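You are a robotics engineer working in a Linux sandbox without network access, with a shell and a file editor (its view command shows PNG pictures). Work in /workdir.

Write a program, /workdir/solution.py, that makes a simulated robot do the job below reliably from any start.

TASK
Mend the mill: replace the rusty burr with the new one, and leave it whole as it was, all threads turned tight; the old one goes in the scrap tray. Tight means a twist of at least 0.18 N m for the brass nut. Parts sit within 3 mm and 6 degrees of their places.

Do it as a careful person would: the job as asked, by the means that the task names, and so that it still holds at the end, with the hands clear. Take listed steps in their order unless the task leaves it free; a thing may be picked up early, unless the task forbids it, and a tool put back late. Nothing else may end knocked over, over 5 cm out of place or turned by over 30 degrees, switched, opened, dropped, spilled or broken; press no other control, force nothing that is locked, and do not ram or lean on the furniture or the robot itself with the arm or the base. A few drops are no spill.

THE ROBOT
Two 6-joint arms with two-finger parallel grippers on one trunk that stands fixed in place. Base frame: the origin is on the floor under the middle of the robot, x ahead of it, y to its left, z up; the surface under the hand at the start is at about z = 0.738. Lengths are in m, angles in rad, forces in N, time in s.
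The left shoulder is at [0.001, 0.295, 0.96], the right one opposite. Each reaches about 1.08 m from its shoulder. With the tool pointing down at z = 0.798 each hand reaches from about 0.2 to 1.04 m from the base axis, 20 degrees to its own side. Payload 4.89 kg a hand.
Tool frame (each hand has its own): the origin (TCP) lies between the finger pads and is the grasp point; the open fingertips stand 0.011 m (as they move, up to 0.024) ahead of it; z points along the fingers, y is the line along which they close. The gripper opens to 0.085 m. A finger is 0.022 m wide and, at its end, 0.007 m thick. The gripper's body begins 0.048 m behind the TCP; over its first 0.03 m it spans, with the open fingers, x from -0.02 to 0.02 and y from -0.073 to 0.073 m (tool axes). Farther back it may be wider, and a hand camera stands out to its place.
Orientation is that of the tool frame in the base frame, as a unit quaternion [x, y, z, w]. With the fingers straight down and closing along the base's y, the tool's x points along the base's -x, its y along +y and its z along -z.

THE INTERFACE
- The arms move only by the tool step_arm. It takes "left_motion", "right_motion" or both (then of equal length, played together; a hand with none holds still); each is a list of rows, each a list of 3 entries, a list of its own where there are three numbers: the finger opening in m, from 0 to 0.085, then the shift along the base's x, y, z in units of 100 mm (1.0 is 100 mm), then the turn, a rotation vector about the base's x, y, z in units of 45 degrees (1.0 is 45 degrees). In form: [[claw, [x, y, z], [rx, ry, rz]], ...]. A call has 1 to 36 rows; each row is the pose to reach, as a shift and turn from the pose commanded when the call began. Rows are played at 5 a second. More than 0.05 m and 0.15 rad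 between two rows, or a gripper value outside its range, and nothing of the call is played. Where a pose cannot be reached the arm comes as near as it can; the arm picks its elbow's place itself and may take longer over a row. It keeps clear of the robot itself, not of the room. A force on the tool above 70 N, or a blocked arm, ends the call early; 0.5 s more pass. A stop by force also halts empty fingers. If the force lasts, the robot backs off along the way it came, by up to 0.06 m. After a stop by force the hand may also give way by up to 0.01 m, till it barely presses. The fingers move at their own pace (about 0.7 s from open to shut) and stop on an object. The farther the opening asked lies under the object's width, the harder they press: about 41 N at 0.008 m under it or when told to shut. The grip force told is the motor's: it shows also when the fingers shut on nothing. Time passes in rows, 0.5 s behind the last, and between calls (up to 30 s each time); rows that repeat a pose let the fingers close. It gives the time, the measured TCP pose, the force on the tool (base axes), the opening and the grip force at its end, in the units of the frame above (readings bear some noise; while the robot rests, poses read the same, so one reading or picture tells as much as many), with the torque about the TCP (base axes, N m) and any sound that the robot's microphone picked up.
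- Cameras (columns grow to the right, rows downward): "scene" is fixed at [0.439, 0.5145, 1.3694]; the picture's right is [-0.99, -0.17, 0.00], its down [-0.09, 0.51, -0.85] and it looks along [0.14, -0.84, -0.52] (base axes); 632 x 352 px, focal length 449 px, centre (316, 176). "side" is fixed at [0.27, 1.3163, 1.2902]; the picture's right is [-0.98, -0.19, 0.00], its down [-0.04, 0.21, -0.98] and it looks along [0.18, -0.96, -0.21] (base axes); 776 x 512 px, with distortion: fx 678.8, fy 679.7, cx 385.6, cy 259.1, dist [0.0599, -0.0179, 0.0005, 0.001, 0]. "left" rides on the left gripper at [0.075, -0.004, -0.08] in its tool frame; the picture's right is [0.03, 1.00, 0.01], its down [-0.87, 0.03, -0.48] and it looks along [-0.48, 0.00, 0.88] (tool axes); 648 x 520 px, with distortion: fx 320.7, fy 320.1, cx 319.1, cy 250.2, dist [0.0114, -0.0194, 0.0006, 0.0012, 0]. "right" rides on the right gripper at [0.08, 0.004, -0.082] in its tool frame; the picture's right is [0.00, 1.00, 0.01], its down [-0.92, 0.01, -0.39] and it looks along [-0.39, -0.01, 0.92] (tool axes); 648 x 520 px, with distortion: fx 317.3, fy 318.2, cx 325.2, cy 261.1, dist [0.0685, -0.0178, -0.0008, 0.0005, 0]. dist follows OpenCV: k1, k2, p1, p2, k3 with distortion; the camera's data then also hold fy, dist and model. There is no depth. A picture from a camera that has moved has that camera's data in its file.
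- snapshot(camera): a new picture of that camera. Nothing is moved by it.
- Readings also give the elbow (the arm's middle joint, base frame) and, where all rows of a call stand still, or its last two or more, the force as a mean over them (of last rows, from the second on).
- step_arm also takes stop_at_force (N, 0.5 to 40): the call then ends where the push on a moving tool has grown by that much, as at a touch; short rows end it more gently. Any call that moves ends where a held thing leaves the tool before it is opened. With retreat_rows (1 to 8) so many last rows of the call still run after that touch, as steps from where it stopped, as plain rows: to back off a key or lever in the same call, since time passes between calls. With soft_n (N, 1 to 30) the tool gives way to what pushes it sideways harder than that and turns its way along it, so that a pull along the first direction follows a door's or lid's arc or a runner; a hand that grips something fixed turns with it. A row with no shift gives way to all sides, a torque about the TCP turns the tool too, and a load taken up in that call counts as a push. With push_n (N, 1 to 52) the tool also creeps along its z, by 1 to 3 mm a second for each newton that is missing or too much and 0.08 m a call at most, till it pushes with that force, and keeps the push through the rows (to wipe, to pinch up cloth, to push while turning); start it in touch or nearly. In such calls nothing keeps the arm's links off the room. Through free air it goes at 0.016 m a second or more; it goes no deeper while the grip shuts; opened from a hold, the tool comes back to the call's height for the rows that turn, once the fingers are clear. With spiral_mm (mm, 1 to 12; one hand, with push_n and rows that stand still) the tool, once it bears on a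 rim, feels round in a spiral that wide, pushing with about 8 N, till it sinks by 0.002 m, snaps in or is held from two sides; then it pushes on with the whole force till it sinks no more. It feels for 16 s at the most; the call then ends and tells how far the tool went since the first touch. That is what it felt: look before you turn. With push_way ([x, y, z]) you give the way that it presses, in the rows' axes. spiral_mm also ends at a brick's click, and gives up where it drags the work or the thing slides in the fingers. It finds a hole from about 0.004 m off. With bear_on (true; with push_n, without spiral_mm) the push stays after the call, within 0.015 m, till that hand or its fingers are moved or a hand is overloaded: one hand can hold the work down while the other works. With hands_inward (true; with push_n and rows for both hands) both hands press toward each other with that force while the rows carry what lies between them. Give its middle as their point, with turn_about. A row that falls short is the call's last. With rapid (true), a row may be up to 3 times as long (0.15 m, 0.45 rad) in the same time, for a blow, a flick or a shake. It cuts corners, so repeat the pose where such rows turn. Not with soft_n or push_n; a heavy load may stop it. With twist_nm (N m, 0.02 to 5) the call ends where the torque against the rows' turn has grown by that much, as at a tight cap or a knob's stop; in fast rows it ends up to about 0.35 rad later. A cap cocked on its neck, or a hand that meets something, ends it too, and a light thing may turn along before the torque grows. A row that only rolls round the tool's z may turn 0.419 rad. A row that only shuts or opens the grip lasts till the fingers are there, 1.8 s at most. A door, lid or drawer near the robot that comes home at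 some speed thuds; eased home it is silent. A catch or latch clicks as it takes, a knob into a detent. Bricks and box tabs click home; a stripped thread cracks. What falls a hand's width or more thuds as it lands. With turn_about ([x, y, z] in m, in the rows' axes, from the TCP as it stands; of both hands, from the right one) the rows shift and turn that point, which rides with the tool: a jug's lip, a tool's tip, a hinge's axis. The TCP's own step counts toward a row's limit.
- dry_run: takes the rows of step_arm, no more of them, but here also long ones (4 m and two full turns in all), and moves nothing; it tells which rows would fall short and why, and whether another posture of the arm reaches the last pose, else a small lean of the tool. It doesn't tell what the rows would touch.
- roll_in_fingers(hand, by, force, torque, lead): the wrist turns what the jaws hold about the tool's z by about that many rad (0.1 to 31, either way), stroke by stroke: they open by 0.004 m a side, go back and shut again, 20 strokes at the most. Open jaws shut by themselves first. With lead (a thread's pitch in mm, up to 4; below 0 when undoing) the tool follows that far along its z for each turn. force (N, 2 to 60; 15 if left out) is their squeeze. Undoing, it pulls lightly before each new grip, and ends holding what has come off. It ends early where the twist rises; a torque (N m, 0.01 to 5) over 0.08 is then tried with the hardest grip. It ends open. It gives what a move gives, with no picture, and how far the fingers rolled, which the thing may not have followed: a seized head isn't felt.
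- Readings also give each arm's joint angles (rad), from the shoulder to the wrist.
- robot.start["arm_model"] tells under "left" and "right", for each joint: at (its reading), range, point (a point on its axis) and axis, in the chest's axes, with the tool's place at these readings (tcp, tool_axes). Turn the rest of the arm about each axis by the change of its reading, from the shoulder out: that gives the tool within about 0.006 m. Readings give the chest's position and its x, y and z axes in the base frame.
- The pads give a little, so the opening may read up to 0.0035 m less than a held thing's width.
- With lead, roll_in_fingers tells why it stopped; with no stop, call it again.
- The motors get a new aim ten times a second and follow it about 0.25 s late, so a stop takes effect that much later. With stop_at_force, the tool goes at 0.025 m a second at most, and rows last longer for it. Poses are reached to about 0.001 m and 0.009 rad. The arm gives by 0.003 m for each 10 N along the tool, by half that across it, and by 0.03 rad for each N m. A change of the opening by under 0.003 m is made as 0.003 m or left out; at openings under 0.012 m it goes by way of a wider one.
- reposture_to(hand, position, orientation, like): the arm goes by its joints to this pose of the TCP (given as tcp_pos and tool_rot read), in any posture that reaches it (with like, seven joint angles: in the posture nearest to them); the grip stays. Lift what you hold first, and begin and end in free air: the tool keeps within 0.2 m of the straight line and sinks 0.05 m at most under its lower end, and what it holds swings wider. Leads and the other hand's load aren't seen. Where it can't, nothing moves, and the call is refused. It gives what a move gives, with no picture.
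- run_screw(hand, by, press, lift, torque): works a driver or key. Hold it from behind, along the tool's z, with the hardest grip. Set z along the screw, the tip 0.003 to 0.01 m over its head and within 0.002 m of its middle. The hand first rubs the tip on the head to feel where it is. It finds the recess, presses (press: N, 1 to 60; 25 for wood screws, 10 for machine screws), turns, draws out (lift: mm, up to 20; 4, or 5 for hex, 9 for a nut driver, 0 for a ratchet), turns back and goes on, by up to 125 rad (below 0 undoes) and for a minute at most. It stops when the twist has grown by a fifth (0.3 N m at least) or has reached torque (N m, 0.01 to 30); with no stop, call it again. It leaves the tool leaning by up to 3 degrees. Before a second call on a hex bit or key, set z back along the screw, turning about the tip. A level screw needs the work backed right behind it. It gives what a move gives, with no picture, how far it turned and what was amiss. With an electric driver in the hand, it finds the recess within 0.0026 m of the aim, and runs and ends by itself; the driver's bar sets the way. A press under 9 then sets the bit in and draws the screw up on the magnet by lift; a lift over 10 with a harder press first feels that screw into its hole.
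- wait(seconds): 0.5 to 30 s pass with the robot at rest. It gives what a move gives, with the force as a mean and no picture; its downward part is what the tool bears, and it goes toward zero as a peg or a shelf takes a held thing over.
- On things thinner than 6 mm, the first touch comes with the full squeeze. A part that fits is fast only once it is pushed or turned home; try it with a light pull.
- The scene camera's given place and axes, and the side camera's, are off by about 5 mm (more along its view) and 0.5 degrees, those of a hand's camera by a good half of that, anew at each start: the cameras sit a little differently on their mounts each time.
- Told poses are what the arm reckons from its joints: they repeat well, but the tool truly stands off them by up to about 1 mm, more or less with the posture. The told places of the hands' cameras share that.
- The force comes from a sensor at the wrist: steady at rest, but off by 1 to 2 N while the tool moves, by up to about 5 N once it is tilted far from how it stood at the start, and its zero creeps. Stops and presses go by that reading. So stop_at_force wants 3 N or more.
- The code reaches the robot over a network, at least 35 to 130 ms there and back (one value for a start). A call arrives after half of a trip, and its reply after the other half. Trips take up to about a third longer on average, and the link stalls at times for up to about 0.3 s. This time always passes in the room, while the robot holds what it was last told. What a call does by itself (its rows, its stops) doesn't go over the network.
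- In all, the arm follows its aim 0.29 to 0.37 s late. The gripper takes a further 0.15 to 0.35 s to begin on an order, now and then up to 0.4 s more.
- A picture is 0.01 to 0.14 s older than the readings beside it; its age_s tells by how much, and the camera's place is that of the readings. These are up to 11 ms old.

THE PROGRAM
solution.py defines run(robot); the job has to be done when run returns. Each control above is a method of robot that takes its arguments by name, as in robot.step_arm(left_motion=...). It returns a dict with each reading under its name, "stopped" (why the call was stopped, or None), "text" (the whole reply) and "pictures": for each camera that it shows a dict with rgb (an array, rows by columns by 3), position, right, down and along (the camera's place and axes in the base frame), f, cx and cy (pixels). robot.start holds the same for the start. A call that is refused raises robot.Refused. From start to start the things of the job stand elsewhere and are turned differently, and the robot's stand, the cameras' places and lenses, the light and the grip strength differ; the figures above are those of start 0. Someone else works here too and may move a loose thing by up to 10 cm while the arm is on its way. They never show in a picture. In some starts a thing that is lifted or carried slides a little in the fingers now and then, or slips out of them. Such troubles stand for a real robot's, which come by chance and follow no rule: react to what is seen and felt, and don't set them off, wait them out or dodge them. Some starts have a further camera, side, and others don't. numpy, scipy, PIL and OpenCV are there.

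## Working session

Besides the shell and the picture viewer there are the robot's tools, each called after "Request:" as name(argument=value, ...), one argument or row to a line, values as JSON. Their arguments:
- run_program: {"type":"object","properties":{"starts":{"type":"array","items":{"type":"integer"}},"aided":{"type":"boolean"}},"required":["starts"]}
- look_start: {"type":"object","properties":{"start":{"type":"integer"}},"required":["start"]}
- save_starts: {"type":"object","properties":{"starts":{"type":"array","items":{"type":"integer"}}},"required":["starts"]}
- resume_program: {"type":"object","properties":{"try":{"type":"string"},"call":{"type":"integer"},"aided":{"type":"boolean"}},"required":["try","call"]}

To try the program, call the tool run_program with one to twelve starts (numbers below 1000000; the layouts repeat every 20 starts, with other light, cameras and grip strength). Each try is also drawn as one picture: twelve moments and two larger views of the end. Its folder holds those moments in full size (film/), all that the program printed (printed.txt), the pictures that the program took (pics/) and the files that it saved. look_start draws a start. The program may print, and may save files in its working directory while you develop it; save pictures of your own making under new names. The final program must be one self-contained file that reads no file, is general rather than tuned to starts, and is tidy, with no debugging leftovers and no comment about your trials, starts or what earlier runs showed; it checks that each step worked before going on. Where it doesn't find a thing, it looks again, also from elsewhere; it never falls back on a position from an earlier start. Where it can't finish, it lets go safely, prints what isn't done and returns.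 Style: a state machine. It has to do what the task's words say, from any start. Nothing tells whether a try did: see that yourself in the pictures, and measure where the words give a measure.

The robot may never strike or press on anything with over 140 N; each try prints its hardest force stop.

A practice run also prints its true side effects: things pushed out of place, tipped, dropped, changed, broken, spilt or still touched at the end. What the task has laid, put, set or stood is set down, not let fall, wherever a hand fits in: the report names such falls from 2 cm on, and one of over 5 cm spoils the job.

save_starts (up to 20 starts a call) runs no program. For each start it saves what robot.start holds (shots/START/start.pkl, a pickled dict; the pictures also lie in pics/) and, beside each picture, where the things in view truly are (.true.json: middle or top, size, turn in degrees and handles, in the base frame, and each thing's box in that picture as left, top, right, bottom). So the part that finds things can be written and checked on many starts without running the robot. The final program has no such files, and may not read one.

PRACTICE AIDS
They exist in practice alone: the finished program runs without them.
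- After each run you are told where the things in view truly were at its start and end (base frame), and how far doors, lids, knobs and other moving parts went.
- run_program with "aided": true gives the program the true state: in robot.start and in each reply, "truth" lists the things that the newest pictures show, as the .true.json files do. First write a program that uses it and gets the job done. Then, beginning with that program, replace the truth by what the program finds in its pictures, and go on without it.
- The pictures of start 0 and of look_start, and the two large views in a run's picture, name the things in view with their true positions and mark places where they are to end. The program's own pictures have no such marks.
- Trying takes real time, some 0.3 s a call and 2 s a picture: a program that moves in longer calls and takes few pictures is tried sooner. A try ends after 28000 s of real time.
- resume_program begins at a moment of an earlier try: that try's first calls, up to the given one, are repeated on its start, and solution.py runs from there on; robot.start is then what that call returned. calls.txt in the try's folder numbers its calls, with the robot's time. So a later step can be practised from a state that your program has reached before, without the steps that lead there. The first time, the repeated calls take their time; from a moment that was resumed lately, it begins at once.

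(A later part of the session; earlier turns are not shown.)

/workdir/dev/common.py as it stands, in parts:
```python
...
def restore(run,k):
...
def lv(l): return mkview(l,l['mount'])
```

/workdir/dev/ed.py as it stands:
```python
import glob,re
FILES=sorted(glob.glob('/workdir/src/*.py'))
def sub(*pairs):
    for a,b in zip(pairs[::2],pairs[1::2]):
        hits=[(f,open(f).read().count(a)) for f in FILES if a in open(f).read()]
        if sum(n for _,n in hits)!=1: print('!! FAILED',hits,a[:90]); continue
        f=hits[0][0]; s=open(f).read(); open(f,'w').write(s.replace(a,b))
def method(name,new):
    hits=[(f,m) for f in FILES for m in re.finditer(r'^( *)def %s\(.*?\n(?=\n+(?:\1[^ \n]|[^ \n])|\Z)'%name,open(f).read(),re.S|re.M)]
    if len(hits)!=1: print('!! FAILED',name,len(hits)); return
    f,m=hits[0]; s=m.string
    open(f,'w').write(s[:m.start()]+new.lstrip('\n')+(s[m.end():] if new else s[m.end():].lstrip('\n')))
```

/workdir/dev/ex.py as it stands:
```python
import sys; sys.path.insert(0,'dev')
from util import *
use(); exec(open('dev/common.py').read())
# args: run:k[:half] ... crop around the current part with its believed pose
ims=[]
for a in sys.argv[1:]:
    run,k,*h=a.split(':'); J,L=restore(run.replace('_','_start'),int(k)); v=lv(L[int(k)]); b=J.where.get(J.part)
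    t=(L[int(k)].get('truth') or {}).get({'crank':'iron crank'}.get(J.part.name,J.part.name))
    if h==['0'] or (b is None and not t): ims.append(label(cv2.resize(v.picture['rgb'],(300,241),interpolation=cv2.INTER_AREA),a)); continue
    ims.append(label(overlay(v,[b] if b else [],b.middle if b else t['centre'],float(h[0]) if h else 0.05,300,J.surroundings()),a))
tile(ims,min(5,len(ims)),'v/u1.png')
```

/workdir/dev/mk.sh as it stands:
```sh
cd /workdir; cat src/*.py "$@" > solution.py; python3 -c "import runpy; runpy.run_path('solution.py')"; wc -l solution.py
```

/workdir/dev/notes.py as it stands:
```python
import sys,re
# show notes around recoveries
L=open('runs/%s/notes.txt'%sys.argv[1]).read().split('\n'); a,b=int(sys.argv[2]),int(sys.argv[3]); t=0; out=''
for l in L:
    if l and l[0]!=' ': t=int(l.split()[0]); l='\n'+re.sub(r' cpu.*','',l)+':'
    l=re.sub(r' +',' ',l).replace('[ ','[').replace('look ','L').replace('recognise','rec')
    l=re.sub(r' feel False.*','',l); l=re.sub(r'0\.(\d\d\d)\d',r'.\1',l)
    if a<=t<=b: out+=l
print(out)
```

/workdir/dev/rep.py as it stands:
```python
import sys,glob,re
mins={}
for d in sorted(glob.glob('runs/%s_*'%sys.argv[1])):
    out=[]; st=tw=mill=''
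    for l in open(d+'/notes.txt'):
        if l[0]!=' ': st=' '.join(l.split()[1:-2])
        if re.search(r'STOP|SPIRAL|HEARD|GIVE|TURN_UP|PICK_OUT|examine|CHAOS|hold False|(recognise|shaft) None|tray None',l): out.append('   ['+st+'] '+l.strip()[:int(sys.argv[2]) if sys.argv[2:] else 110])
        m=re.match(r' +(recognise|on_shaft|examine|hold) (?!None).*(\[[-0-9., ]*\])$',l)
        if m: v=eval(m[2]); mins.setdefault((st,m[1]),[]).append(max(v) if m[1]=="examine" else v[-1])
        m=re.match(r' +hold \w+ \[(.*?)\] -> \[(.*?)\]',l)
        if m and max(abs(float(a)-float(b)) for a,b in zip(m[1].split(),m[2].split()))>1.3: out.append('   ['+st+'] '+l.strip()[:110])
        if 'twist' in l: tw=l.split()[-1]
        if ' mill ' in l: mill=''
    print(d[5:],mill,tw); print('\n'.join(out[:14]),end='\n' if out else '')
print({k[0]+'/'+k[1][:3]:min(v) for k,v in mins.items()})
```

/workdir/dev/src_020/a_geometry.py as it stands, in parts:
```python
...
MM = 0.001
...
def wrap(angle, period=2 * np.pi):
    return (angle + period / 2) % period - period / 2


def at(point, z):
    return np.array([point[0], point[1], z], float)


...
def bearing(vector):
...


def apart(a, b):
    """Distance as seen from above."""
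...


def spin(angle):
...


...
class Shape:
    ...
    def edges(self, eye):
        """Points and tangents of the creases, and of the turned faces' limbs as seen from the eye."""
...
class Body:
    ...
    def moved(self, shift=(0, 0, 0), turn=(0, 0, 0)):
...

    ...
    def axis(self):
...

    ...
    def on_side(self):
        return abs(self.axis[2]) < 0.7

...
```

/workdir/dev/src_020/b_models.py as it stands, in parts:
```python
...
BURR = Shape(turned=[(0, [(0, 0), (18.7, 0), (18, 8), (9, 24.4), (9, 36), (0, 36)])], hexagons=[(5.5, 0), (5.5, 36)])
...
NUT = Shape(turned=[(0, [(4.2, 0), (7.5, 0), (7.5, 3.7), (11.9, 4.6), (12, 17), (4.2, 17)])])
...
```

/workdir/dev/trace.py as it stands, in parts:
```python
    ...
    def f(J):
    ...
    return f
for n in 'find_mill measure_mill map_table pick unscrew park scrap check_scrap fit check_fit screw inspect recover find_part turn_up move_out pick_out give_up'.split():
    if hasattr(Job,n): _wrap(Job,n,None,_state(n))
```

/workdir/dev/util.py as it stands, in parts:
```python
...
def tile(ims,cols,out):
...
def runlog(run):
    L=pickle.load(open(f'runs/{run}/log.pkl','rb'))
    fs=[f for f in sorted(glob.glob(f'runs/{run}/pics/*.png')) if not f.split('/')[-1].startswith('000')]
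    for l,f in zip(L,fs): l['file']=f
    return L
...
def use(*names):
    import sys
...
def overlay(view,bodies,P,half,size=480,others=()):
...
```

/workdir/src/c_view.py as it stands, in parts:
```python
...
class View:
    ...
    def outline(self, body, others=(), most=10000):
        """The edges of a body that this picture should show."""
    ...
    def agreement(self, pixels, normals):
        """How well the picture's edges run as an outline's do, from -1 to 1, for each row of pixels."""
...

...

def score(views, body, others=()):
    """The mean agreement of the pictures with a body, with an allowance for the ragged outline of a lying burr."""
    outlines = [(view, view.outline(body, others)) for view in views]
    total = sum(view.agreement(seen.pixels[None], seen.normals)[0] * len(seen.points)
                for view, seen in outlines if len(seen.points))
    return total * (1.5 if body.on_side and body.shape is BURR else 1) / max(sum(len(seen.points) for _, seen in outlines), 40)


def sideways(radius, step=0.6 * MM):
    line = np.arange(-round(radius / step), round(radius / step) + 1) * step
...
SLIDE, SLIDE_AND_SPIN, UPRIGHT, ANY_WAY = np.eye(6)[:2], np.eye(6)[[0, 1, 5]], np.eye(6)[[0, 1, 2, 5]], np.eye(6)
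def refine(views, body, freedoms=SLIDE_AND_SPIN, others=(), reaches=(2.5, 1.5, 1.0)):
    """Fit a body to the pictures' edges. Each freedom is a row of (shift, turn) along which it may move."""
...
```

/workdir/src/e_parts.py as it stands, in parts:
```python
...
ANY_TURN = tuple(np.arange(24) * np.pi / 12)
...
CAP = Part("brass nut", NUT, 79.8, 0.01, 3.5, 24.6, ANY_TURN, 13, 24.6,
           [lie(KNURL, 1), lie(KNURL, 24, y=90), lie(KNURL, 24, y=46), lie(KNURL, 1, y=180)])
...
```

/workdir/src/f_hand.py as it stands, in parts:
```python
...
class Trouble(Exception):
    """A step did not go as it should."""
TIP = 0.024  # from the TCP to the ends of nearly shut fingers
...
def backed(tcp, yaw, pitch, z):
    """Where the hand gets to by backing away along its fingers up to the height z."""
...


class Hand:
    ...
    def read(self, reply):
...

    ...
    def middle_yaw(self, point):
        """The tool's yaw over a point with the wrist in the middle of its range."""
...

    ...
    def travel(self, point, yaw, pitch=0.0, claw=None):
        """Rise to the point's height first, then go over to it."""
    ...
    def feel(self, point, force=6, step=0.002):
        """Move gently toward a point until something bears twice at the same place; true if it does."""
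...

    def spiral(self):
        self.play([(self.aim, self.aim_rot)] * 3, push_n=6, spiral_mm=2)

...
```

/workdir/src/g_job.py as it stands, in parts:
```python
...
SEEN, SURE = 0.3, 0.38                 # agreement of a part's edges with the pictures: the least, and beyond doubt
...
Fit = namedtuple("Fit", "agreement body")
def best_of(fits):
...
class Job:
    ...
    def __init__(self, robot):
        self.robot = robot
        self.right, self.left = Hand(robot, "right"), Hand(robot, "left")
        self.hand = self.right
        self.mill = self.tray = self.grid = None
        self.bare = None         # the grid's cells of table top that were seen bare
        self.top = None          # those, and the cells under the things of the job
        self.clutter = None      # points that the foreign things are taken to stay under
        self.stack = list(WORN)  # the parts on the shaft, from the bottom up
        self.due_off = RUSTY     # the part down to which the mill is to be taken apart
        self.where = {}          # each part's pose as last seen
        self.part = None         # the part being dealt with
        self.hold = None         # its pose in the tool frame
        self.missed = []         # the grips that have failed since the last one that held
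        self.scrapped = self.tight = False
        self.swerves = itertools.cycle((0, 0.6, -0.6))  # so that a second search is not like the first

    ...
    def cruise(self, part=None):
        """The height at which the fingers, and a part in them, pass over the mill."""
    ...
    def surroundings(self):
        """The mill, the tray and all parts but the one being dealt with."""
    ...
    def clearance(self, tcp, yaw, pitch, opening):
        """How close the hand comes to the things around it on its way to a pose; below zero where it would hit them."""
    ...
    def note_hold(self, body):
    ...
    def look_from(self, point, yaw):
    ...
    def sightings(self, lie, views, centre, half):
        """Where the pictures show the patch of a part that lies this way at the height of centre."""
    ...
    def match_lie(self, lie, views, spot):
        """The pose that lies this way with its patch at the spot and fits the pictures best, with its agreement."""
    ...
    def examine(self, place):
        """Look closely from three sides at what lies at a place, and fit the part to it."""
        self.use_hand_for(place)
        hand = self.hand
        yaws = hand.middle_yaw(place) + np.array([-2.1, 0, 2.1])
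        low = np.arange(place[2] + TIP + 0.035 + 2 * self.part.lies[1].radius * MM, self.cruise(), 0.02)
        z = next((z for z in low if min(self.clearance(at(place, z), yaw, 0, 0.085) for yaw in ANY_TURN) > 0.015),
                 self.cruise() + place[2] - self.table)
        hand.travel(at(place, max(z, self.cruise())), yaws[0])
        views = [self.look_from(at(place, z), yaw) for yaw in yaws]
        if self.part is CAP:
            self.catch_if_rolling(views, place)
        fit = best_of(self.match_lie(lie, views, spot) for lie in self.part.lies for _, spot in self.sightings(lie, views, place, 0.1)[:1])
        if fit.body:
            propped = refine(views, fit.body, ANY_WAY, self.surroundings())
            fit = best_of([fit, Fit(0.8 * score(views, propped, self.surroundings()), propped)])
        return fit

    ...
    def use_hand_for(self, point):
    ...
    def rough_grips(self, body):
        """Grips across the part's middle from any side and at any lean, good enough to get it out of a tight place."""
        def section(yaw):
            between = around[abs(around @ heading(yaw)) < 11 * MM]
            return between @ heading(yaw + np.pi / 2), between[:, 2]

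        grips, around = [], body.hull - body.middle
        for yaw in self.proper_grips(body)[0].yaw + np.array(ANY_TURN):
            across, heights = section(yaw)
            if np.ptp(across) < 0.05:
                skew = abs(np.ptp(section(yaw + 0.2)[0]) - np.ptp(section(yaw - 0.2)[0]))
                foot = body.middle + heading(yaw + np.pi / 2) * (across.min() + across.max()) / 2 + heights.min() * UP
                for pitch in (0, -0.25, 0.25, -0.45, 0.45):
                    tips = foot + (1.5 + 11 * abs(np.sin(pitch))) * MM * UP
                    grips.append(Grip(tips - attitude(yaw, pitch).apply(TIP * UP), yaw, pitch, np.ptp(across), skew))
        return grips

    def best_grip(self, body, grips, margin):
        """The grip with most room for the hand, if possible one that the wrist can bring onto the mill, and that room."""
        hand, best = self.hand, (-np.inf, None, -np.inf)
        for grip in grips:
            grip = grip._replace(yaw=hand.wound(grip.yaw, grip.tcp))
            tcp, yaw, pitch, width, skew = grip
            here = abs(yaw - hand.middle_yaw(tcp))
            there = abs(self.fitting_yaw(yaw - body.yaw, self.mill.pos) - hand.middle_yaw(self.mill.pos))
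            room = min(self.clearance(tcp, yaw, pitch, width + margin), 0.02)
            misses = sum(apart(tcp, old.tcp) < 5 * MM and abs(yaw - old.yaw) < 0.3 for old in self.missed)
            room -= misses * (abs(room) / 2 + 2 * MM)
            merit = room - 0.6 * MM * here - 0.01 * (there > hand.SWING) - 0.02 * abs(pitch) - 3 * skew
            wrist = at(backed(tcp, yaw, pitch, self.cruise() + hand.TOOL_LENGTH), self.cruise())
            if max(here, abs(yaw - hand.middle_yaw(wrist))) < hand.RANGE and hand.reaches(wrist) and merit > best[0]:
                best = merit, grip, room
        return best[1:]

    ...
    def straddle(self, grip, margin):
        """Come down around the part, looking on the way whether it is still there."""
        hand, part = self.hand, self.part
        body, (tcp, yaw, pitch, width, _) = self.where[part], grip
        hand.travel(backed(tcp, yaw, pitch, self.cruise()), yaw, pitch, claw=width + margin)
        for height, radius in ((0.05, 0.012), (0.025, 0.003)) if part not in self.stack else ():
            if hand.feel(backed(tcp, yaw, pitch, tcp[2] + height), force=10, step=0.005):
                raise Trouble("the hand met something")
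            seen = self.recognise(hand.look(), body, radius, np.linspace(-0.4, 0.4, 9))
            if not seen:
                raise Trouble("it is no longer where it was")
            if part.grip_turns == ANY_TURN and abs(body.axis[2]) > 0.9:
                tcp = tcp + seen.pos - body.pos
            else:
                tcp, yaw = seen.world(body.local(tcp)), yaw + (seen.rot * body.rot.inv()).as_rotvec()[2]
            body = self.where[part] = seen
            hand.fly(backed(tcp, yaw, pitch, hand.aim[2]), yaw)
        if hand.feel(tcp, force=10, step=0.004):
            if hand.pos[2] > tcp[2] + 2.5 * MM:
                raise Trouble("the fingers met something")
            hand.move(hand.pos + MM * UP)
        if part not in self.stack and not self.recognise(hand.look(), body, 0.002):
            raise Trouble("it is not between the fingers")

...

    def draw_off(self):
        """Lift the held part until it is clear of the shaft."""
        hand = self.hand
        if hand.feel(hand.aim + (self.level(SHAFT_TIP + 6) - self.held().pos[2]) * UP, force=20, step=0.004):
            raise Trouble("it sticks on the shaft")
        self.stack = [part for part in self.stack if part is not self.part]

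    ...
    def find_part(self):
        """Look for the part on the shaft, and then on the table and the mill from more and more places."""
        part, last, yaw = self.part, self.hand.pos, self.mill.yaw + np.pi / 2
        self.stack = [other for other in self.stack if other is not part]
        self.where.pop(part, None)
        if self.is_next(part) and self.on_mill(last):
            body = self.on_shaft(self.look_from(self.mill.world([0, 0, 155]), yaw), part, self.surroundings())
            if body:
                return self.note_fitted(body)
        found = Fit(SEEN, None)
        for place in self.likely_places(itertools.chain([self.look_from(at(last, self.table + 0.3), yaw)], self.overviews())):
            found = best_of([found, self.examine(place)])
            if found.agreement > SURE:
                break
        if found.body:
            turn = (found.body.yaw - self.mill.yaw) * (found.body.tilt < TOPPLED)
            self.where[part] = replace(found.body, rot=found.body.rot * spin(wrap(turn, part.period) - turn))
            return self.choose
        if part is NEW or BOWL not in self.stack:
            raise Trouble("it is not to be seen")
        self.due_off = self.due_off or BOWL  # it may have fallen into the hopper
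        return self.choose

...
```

```bash
cd /workdir && python3 dev/notes.py 022_start108 0 100000 | cut -c1-330 | head -14
```

```text
579 FIND_PART brass nut: L0 L1 L2 L3 examine [.527 -.289 .744] yaw -32.8 tilt 0.0 [0.5, 0.23, 0.37, 0.46, 0.49]
596 PICK brass nut: grip [.527 -.289 .772] yaw 46 pitch 0.00 w 25.0 room -4.3 
596 PICK_OUT brass nut: grip [.523 -.293 .772] yaw 46 pitch -0.25 w 24.4 room 3.1 ROUGH L4 rec [.525 -.292 .744] yaw -93.9 tilt 0.0 [0.36] L5 rec [.525 -.292 .744] yaw -106.4 tilt 0.0 [0.38] L6 rec [.524 -.293 .744] yaw -111.7 tilt 0.0 [0.32] width .024
618 MOVE_OUT brass nut: turning at [.526 .016 .744] 2.60 gap 0.064 HEARD thud 621.4 STOP 621.4 [.480 -.338 .996] stopped in row 10 (right hand): the held thing left the tool; the commanded pose is now the measured one
621 RECOVER brass nut:
624 FIND_PART brass nut: L7 L8 L9 L10 examine [.484 -.303 .744] yaw -24.0 tilt 0.0 [0.53, 0.23, 0.4, 0.51, 0.53]
643 PICK brass nut: grip [.484 -.303 .772] yaw 0 pitch 0.00 w 25.0 room 16.7  L11 rec [.482 -.303 .744] yaw -50.5 tilt 0.0 [0.43] L12 rec [.481 -.303 .744] yaw -18.1 tilt 0.0 [0.41] L13 rec [.481 -.303 .744] yaw 35.8 tilt 0.0 [0.33] width .024
666 FIT brass nut: L14 hold False [-0.3 0.3 27.3] -> [-3.5 0. 27.3] [.604 -.221 0.923 ] yaw 173.9 tilt 0.0 [0.3, 0.41]
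675 MOVE_OUT brass nut: turning at [.566 -.023 .744] -0.32 gap 0.049 feel True [0.3 0.1 17.1] [-0.3, 0.2, 1.0]
698 FIND_PART brass nut: L15 L16 L17 L18 examine [0.57 -.022 .762] yaw 179.8 tilt 180.0 [0.39, 0.18, 0.26, 0.56, 0.56]
716 PICK brass nut: grip [.564 -.025 0.773 ] yaw 30 pitch -0.26 w 25.0 room 20.0  L19 rec [0.57 -0.023 .762] yaw 174.2 tilt 180.0 [0.63] L20 rec [.570 -.022 .762] yaw 151.3 tilt 180.0 [0.66] L21 rec [.569 -.022 .762] yaw 151.3 tilt 180.0 [0.6] width .024
740 TURN_UP brass nut: turning at [.526 .016 .744] 0.00 gap 0.050 feel True [-0. 0.1 16. ] [-4.3, 3.5, 1.3] twist 0.65
765 FIND_PART brass nut: L22 L23 L24 L25 examine [.520 .016 0.757 ] yaw -148.9 tilt 90.0 [0.3, 0.35, 0.27, 0.21, 0.4] L26 L27 L28 examine [.591 -.155 0.834 ] yaw -104.0 tilt 94.8 [0.05, 0.17, 0.08, 0.05, 0.23] L29 L30 L31 L32 L33 L34
```

```bash
cd /workdir && python3 dev/notes.py 022_start108 760 100000 | cut -c1-700 | head -7; python3 dev/ex.py 022_108:22:0 >/dev/null; cat > dev/u13.py <<'E'
import sys,time; sys.path.insert(0,'dev')
from util import *
use(); exec(open('dev/common.py').read())
ims=[]; run=sys.argv[1].replace('_','_start'); k=int(sys.argv[2])
J,L=restore(run,k); V=[lv(L[i]) for i in (k-2,k-1,k)]; place=at(L[k]['pos'],J.table)
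F=[J.match_lie(lie,V,s) for lie in J.part.lies for _,s in J.sightings(lie,V,place,0.1)[:1]]
print([(round(float(f.agreement),2),round(np.degrees(f.body.tilt)),round(np.degrees(bearing(f.body.axis)))) for f in F],L[k]['pos'])
b=best_of(F).body; tile([overlay(v,[b],b.middle,float(sys.argv[3]),250,J.surroundings()) for v in V],3,'v/u1.png')
E
python3 dev/u13.py 022_108 25 0.025
```

```text
765 FIND_PART brass nut: L22 L23 L24 L25 examine [.520 .016 0.757 ] yaw -148.9 tilt 90.0 [0.3, 0.35, 0.27, 0.21, 0.4] L26 L27 L28 examine [.591 -.155 0.834 ] yaw -104.0 tilt 94.8 [0.05, 0.17, 0.08, 0.05, 0.23] L29 L30 L31 L32 L33 L34
836 PICK brass nut: grip [.503 .006 0.773 ] yaw 31 pitch -0.26 w 25.0 room 11.0  L35 rec [0.521 .016 0.757 ] yaw -148.3 tilt 90.0 [0.65] L36 rec [.521 0.017 0.757 ] yaw -148.0 tilt 90.0 [0.61] L37 rec [.521 0.017 0.757 ] yaw -148.1 tilt 90.0 [0.55] width .024
856 TURN_UP brass nut: turning at [.526 .016 .744] 0.00 gap 0.050 feel True [-0.1 0.3 14.7] [-4.7, 3.7, 1.4] twist 0.65
882 FIND_PART brass nut: L38 L39 L40 L41 examine [.519 .012 .744] yaw 6.5 tilt 0.0 [0.66, 0.22, 0.31, 0.33, 0.68]
900 PICK brass nut: grip [.519 .012 .772] yaw 30 pitch 0.00 w 25.0 room 20.0  L42 rec [.519 .012 .744] yaw -87.5 tilt 0.0 [0.7] L43 rec [.519 .012 .744] yaw -110.4 tilt 0.0 [0.64] L44 rec [.519 .013 .744] yaw -87.7 tilt 0.0 [0.58] width .024
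924 FIT brass nut: L45 hold True [0.2 0.3 28. ] -> [-0.5 -0. 28. ] [.606 -.223 .924] yaw 22.4 tilt 0.0 [0.53, 0.2] feel True [-0.5 0.2 7.5] [-0.3, 0.0, 0.4]
[(0.32, 0, 0), (0.32, 90, -148), (0.32, 46, 106), (0.23, 180, -13)] [0.514 0.011 0.83 ]
```

View /workdir/v/u1.png

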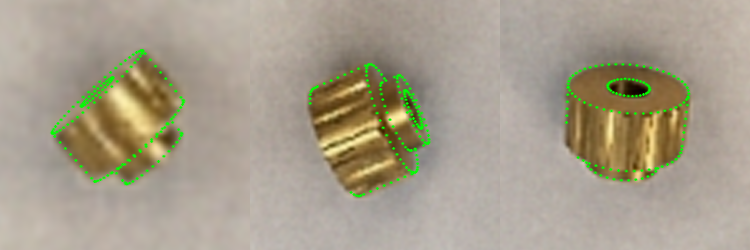

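```bash
cd /workdir/dev && python3 - <<'E'
from ed import *
method('score','''
def score(views, body, others=()):
    """The mean agreement of the pictures with a body. A lying burr and an upturned nut have faint edges."""
    outlines = [(view, view.outline(body, others)) for view in views]
    total = sum(view.agreement(seen.pixels[None], seen.normals)[0] * len(seen.points)
                for view, seen in outlines if len(seen.points))
    allowance = 1.5 if body.shape is BURR and body.on_side else 1.3 if body.shape is NUT and body.tilt > 2.9 else 1
    return allowance * total / max(sum(len(seen.points) for _, seen in outlines), 40)
''')
method('catch_if_rolling','')
method('examine','''
    def match_part(self, views, place):
        """The best fit of the part, lying in any way, to what the pictures show near a place."""
        fit = best_of(self.match_lie(lie, views, spot) for lie in self.part.lies for _, spot in self.sightings(lie, views, place, 0.1)[:1])
        if fit.body:
            propped = refine(views, fit.body, ANY_WAY, self.surroundings())
            fit = best_of([fit, Fit(0.8 * score(views, propped, self.surroundings()), propped)])
        return fit

    def examine(self, place):
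        """Look closely from three sides at what lies at a place, and fit the part to it. A fallen nut may still be moving."""
        self.use_hand_for(place)
        hand = self.hand
        yaws = hand.middle_yaw(place) + np.array([-2.1, 0, 2.1])
        low = np.arange(place[2] + TIP + 0.035 + 2 * self.part.lies[1].radius * MM, self.cruise(), 0.02)
        z = next((z for z in low if min(self.clearance(at(place, z), yaw, 0, 0.085) for yaw in ANY_TURN) > 0.015),
                 self.cruise() + place[2] - self.table)
        hand.travel(at(place, max(z, self.cruise())), yaws[0])
        views = [self.look_from(at(place, z), yaw) for yaw in yaws]
        fit, self.drift = self.match_part(views, place), None
        if self.part is CAP and fit.agreement < 1.2 * SURE:
            track = [(view.time, single) for view in views if (single := self.match_part([view], place)).agreement > 1.2 * SURE]
            if len(track) > 1:
                (then, first), (now, fit) = track[0], track[-1]
                if apart(fit.body.pos, first.body.pos) > 4 * MM and fit.body.axis @ first.body.axis > 0.9:
                    self.drift = now, at(fit.body.pos - first.body.pos, 0) / (now - then)
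        return fit
''')
sub('''        self.missed = [] ''','''        self.drift = None        # when it was last seen moving, and its velocity
        self.missed = [] ''',
'''spin(wrap(turn, part.period) - turn))
            return self.choose''','''spin(wrap(turn, part.period) - turn))
            return self.catch if self.drift else self.choose''',
'''    def draw_off(self):''','''    def catch(self):
        """Go ahead of a part that is moving over the table, and take it as it comes by."""
        hand, (seen_at, velocity) = self.hand, self.drift
        for lead in range(18, 60, 6):
            body = self.where[self.part].moved(lead * velocity)
            grip, room = self.best_grip(body, self.rough_grips(body), 0.024)
            if room > MM and self.grid.read(self.top, body.pos):
                tcp, yaw, pitch, width, _ = grip
                hand.travel(backed(tcp, yaw, pitch, self.cruise()), yaw, pitch, claw=width + 0.024)
                if hand.feel(backed(tcp, yaw, pitch, tcp[2] + 0.03), force=10, step=0.005):
                    break
                hand.wait_until(seen_at + lead - 3)
                hand.feel(tcp, force=10, step=0.005)
                hand.grip(width, 9 * MM)
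                self.note_hold(body)
                return self.turn_up
        raise Trouble("it is moving where the fingers cannot follow")

    def draw_off(self):''',
'''    def spiral(self):''','''    def wait_until(self, time):
        while self.time < time - 0.5:
            self.read(self.robot.wait(seconds=min(time - self.time, 30)))

    def spiral(self):''')
E
cd ..; sed -i 's/turn_up move_out/turn_up catch move_out/' dev/trace.py; python3 dev/mkres.py 020_start121 41 find_part
```

```text
1472 solution.py
call 257 519.6
```

Request:
resume_program(
  try="020_start121",
  call=257,
)

```text
start 121: the program ran to its end; ended at 994 s after 214 calls; force stops 0; side effects: none; picture: runs/023_start121/film.png
truly, at the start (base frame, m): new burr middle [0.702, 0.249, 0.765], turned -160.0 degrees; hopper middle [0.645, 0.004, 0.858], turned -88.0 degrees; iron crank middle [0.647, -0.04, 0.911], turned -88.0 degrees; brass nut middle [0.645, 0.004, 0.915], turned -88.0 degrees; rusty burr middle [0.645, 0.004, 0.842], turned -88.0 degrees; scrap tray top [0.698, -0.274, 0.751], turned -103.0 degrees
truly, at the end (base frame, m): hopper middle [0.645, 0.004, 0.858], turned -88.0 degrees; iron crank middle [0.647, -0.04, 0.911], turned -88.0 degrees; brass nut middle [0.645, 0.004, 0.915], turned 133.0 degrees; rusty burr middle [0.7, -0.274, 0.769], turned -119.0 degrees; scrap tray top [0.698, -0.274, 0.751], turned -103.0 degrees
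turn_up, brass nut: it slipped out of the fingers
The mill is mended and the rusty burr is in the scrap tray.
```

```bash
cd /workdir && python3 dev/notes.py 023_start121 0 100000 | cut -c1-420 | head -12
```

```text
520 FIND_PART brass nut: L0 L1 L2 L3 examine [.593 -0.137 .752] yaw 17.6 tilt 46.0 [0.2, 0.24, 0.26, 0.13, 0.27, 0.38, 0.26, 0.73, 0.39, 0.74, 0.41, 0.25, 0.48, 0.37, 0.49, 0.36, 0.24, 0.66, 0.35, 0.66]
536 CATCH brass nut: grip [.651 -.126 .774] yaw 93 pitch -0.25 w 26.8 room 20.0 
555 TURN_UP brass nut: turning at [.525 .164 .746] 0.70 gap 0.040 HEARD thud 563.0 STOP 563.0 [.524 .164 1.003 ] stopped in row 16 (right hand): the held thing left the tool; the commanded pose is now the measured one
563 RECOVER brass nut:
565 FIND_PART brass nut: L4 L5 L6 L7 examine [.521 .050 .764] yaw 179.7 tilt 180.0 [0.38, 0.24, 0.34, 0.61, 0.63]
584 PICK brass nut: grip [.515 .048 .774] yaw 15 pitch -0.26 w 25.5 room 20.0  L8 rec [0.521 .050 .764] yaw -157.3 tilt 180.0 [0.77] L9 rec [.520 .050 .764] yaw -146.3 tilt 180.0 [0.75] L10 rec [.520 .050 .764] yaw -146.3 tilt 180.0 [0.7] width .025
609 TURN_UP brass nut: turning at [.565 -.435 .746] 0.00 gap 0.045 feel True [-0.2 0.1 17.2] [2.4, 0.7, 1.4] twist 0.21
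638 FIND_PART brass nut: L11 L12 L13 L14 examine [.562 -.433 .759] yaw 163.6 tilt 90.0 [0.26, 0.35, 0.26, 0.29, 0.4, 0.3, 0.24, 0.38, 0.31, 0.39, 0.36, 0.54, 0.39, 0.39, 0.55, 0.34, 0.41, 0.32, 0.28, 0.42] L15 L16 L17 examine [.621 0.045 .835] yaw 119.8 tilt 90.0 [0.03, 0.08, 0.08, 0.05, 0.05] L18 L19 L20 L21 L22 L23 examine None [0.1, 0.03] L24 L25 L26 L27 L28 L29 examine None None
739 PICK brass nut: grip [.543 -.428 .774] yaw -16 pitch -0.26 w 25.5 room 20.0  L30 rec [.563 -.433 .759] yaw 163.3 tilt 90.0 [0.57] L31 rec [.563 -.434 .759] yaw 163.0 tilt 90.0 [0.59] L32 rec [.563 -.434 .759] yaw 161.2 tilt 90.0 [0.54] width .024
762 TURN_UP brass nut: turning at [.565 -.435 .746] 0.00 gap 0.045 feel True [0.8 -0. 14.3] [3.1, 1.2, 0.6] twist 0.26
787 FIND_PART brass nut: L33 L34 L35 L36 examine [0.556 -.432 .746] yaw 21.1 tilt 0.0 [0.61, 0.23, 0.33, 0.4, 0.63]
```

```bash
cd /workdir && python3 dev/u13.py 023_121 14 0.022
```

```text
[(0.3, 0, 0), (0.31, 90, 163), (0.31, 46, 151), (0.3, 180, 0)] [ 0.555 -0.431  0.832]
```

View /workdir/v/u1.png

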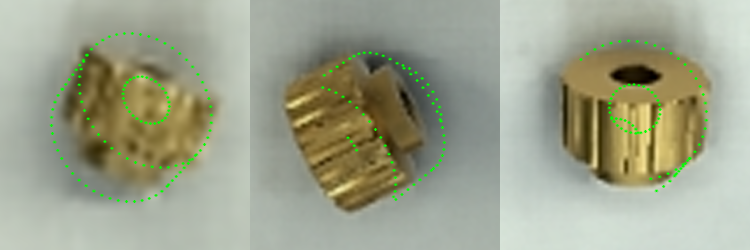

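```bash
cd /workdir && cat > dev/u14.py <<'E'
import sys,time; sys.path.insert(0,'dev')
from util import *
use(); exec(open('dev/common.py').read())
J,L=restore('023_start121',14)
for k in (11,12,13,14): print(k,L[k]['pos'],lv(L[k]).eye,L[k]['file'],L[k]['t'])
E
python3 dev/u14.py; ls runs/023_start121/pics | head -8
```

```text
11 [ 0.566 -0.435  1.046] [0.425 0.018 0.837] runs/023_start121/pics/343_right.png 640.8
12 [ 0.555 -0.431  0.832] [ 0.49  -0.444  1.13 ] runs/023_start121/pics/357_right.png 647.9
13 [ 0.555 -0.431  0.832] [ 0.606 -0.375  0.916] runs/023_start121/pics/361_right.png 652.6
14 [ 0.555 -0.431  0.832] [ 0.481 -0.415  0.916] runs/023_start121/pics/363_right.png 657.2
303_right.json
303_right.png
305_right.json
305_right.png
308_right.json
308_right.png
310_right.json
310_right.png
```

```bash
cd /workdir && sed -i 's/for l,f in zip(L,fs)/for l,f in zip(L,fs[max(len(fs)-len(L),0):])/' dev/util.py && python3 dev/u13.py 022_108 25 0.022 && cp v/u1.png v/u2.png && python3 dev/u13.py 023_121 14 0.022 && python3 -c "
from PIL import Image; import numpy as np
Image.fromarray(np.hstack([np.array(Image.open(f'v/u{i}.png')) for i in (2,1)])).save('v/u1.png')"
```

```text
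[(0.3, 0, 0), (0.35, 90, -149), (0.26, 46, 111), (0.28, 180, -21)] [0.514 0.011 0.83 ]
[(0.27, 0, 0), (0.35, 90, 164), (0.26, 46, -107), (0.29, 180, 0)] [ 0.555 -0.431  0.832]
```

View /workdir/v/u1.png

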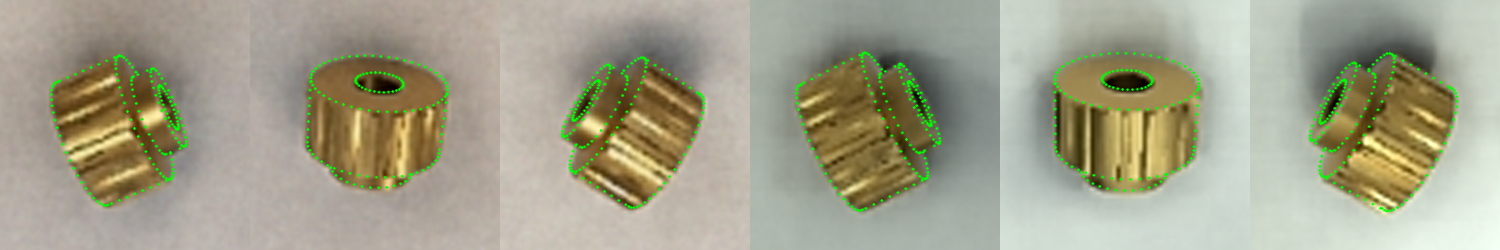

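```bash
cd /workdir/dev && python3 - <<'E'
from ed import *
sub('''    allowance = 1.5 if body.shape is BURR and body.on_side else 1.3 if body.shape is NUT and body.tilt > 2.9 else 1
    return allowance * total /''','''    faint = (body.shape is BURR and body.on_side) or (body.shape is NUT and body.tilt > 1.2)
    return (1.4 if faint else 1) * total /''',
'A lying burr and an upturned nut have faint edges.','The edges of a toppled burr or nut are faint and count more.',
'abs(self.axis[2]) < 0.7','abs(self.axis[2]) < 0.8',
'''        if self.part is CAP and fit.agreement < 1.2 * SURE:
            track = [(view.time, single) for view in views if (single := self.match_part([view], place)).agreement > 1.2 * SURE]
            if len(track) > 1:
                (then, first), (now, fit) = track[0], track[-1]
                if apart(fit.body.pos, first.body.pos) > 4 * MM and fit.body.axis @ first.body.axis > 0.9:
                    self.drift = now, at(fit.body.pos - first.body.pos, 0) / (now - then)
        return fit
''','''        if self.part is CAP and fit.agreement < 1.2 * SURE:
            singles = [(view.time, self.match_part([view], place)) for view in views]
            track = [(time, single) for time, single in singles if single.agreement > 1.2 * SURE and single.body.on_side]
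            if track:
                (then, first), (now, last) = track[0], track[-1]
                if apart(last.body.pos, first.body.pos) > 4 * MM and last.body.axis @ first.body.axis > 0.9:
                    fit, self.drift = last, (now, at(last.body.pos - first.body.pos, 0) / (now - then))
        return fit
''',
'''abs(np.ptp(section(yaw + 0.2)[0]) - np.ptp(section(yaw - 0.2)[0]))''','''max(np.ptp(across) - np.ptp(section(yaw + turn)[0]) for turn in (-0.3, 0, 0.3))''',
'''room = min(self.clearance(tcp, yaw, pitch, width + margin), 0.02)''','''room = min(self.clearance(tcp, yaw, pitch, width + margin), 0.03)''',
'''merit = room - 0.6 * MM * here''','''merit = min(room, 0.005 + room / 4) - 0.3 * MM * here''',
'''if part.grip_turns == ANY_TURN and abs(body.axis[2]) > 0.9:''','''if part.grip_turns == ANY_TURN and not body.on_side:''')
E
cd ..; sed -i 's/PICK_OUT|/PICK_OUT|MOVE_OUT|CATCH|/' dev/rep.py; sh dev/mk.sh dev/trace.py
```

```text
1462 solution.py
```

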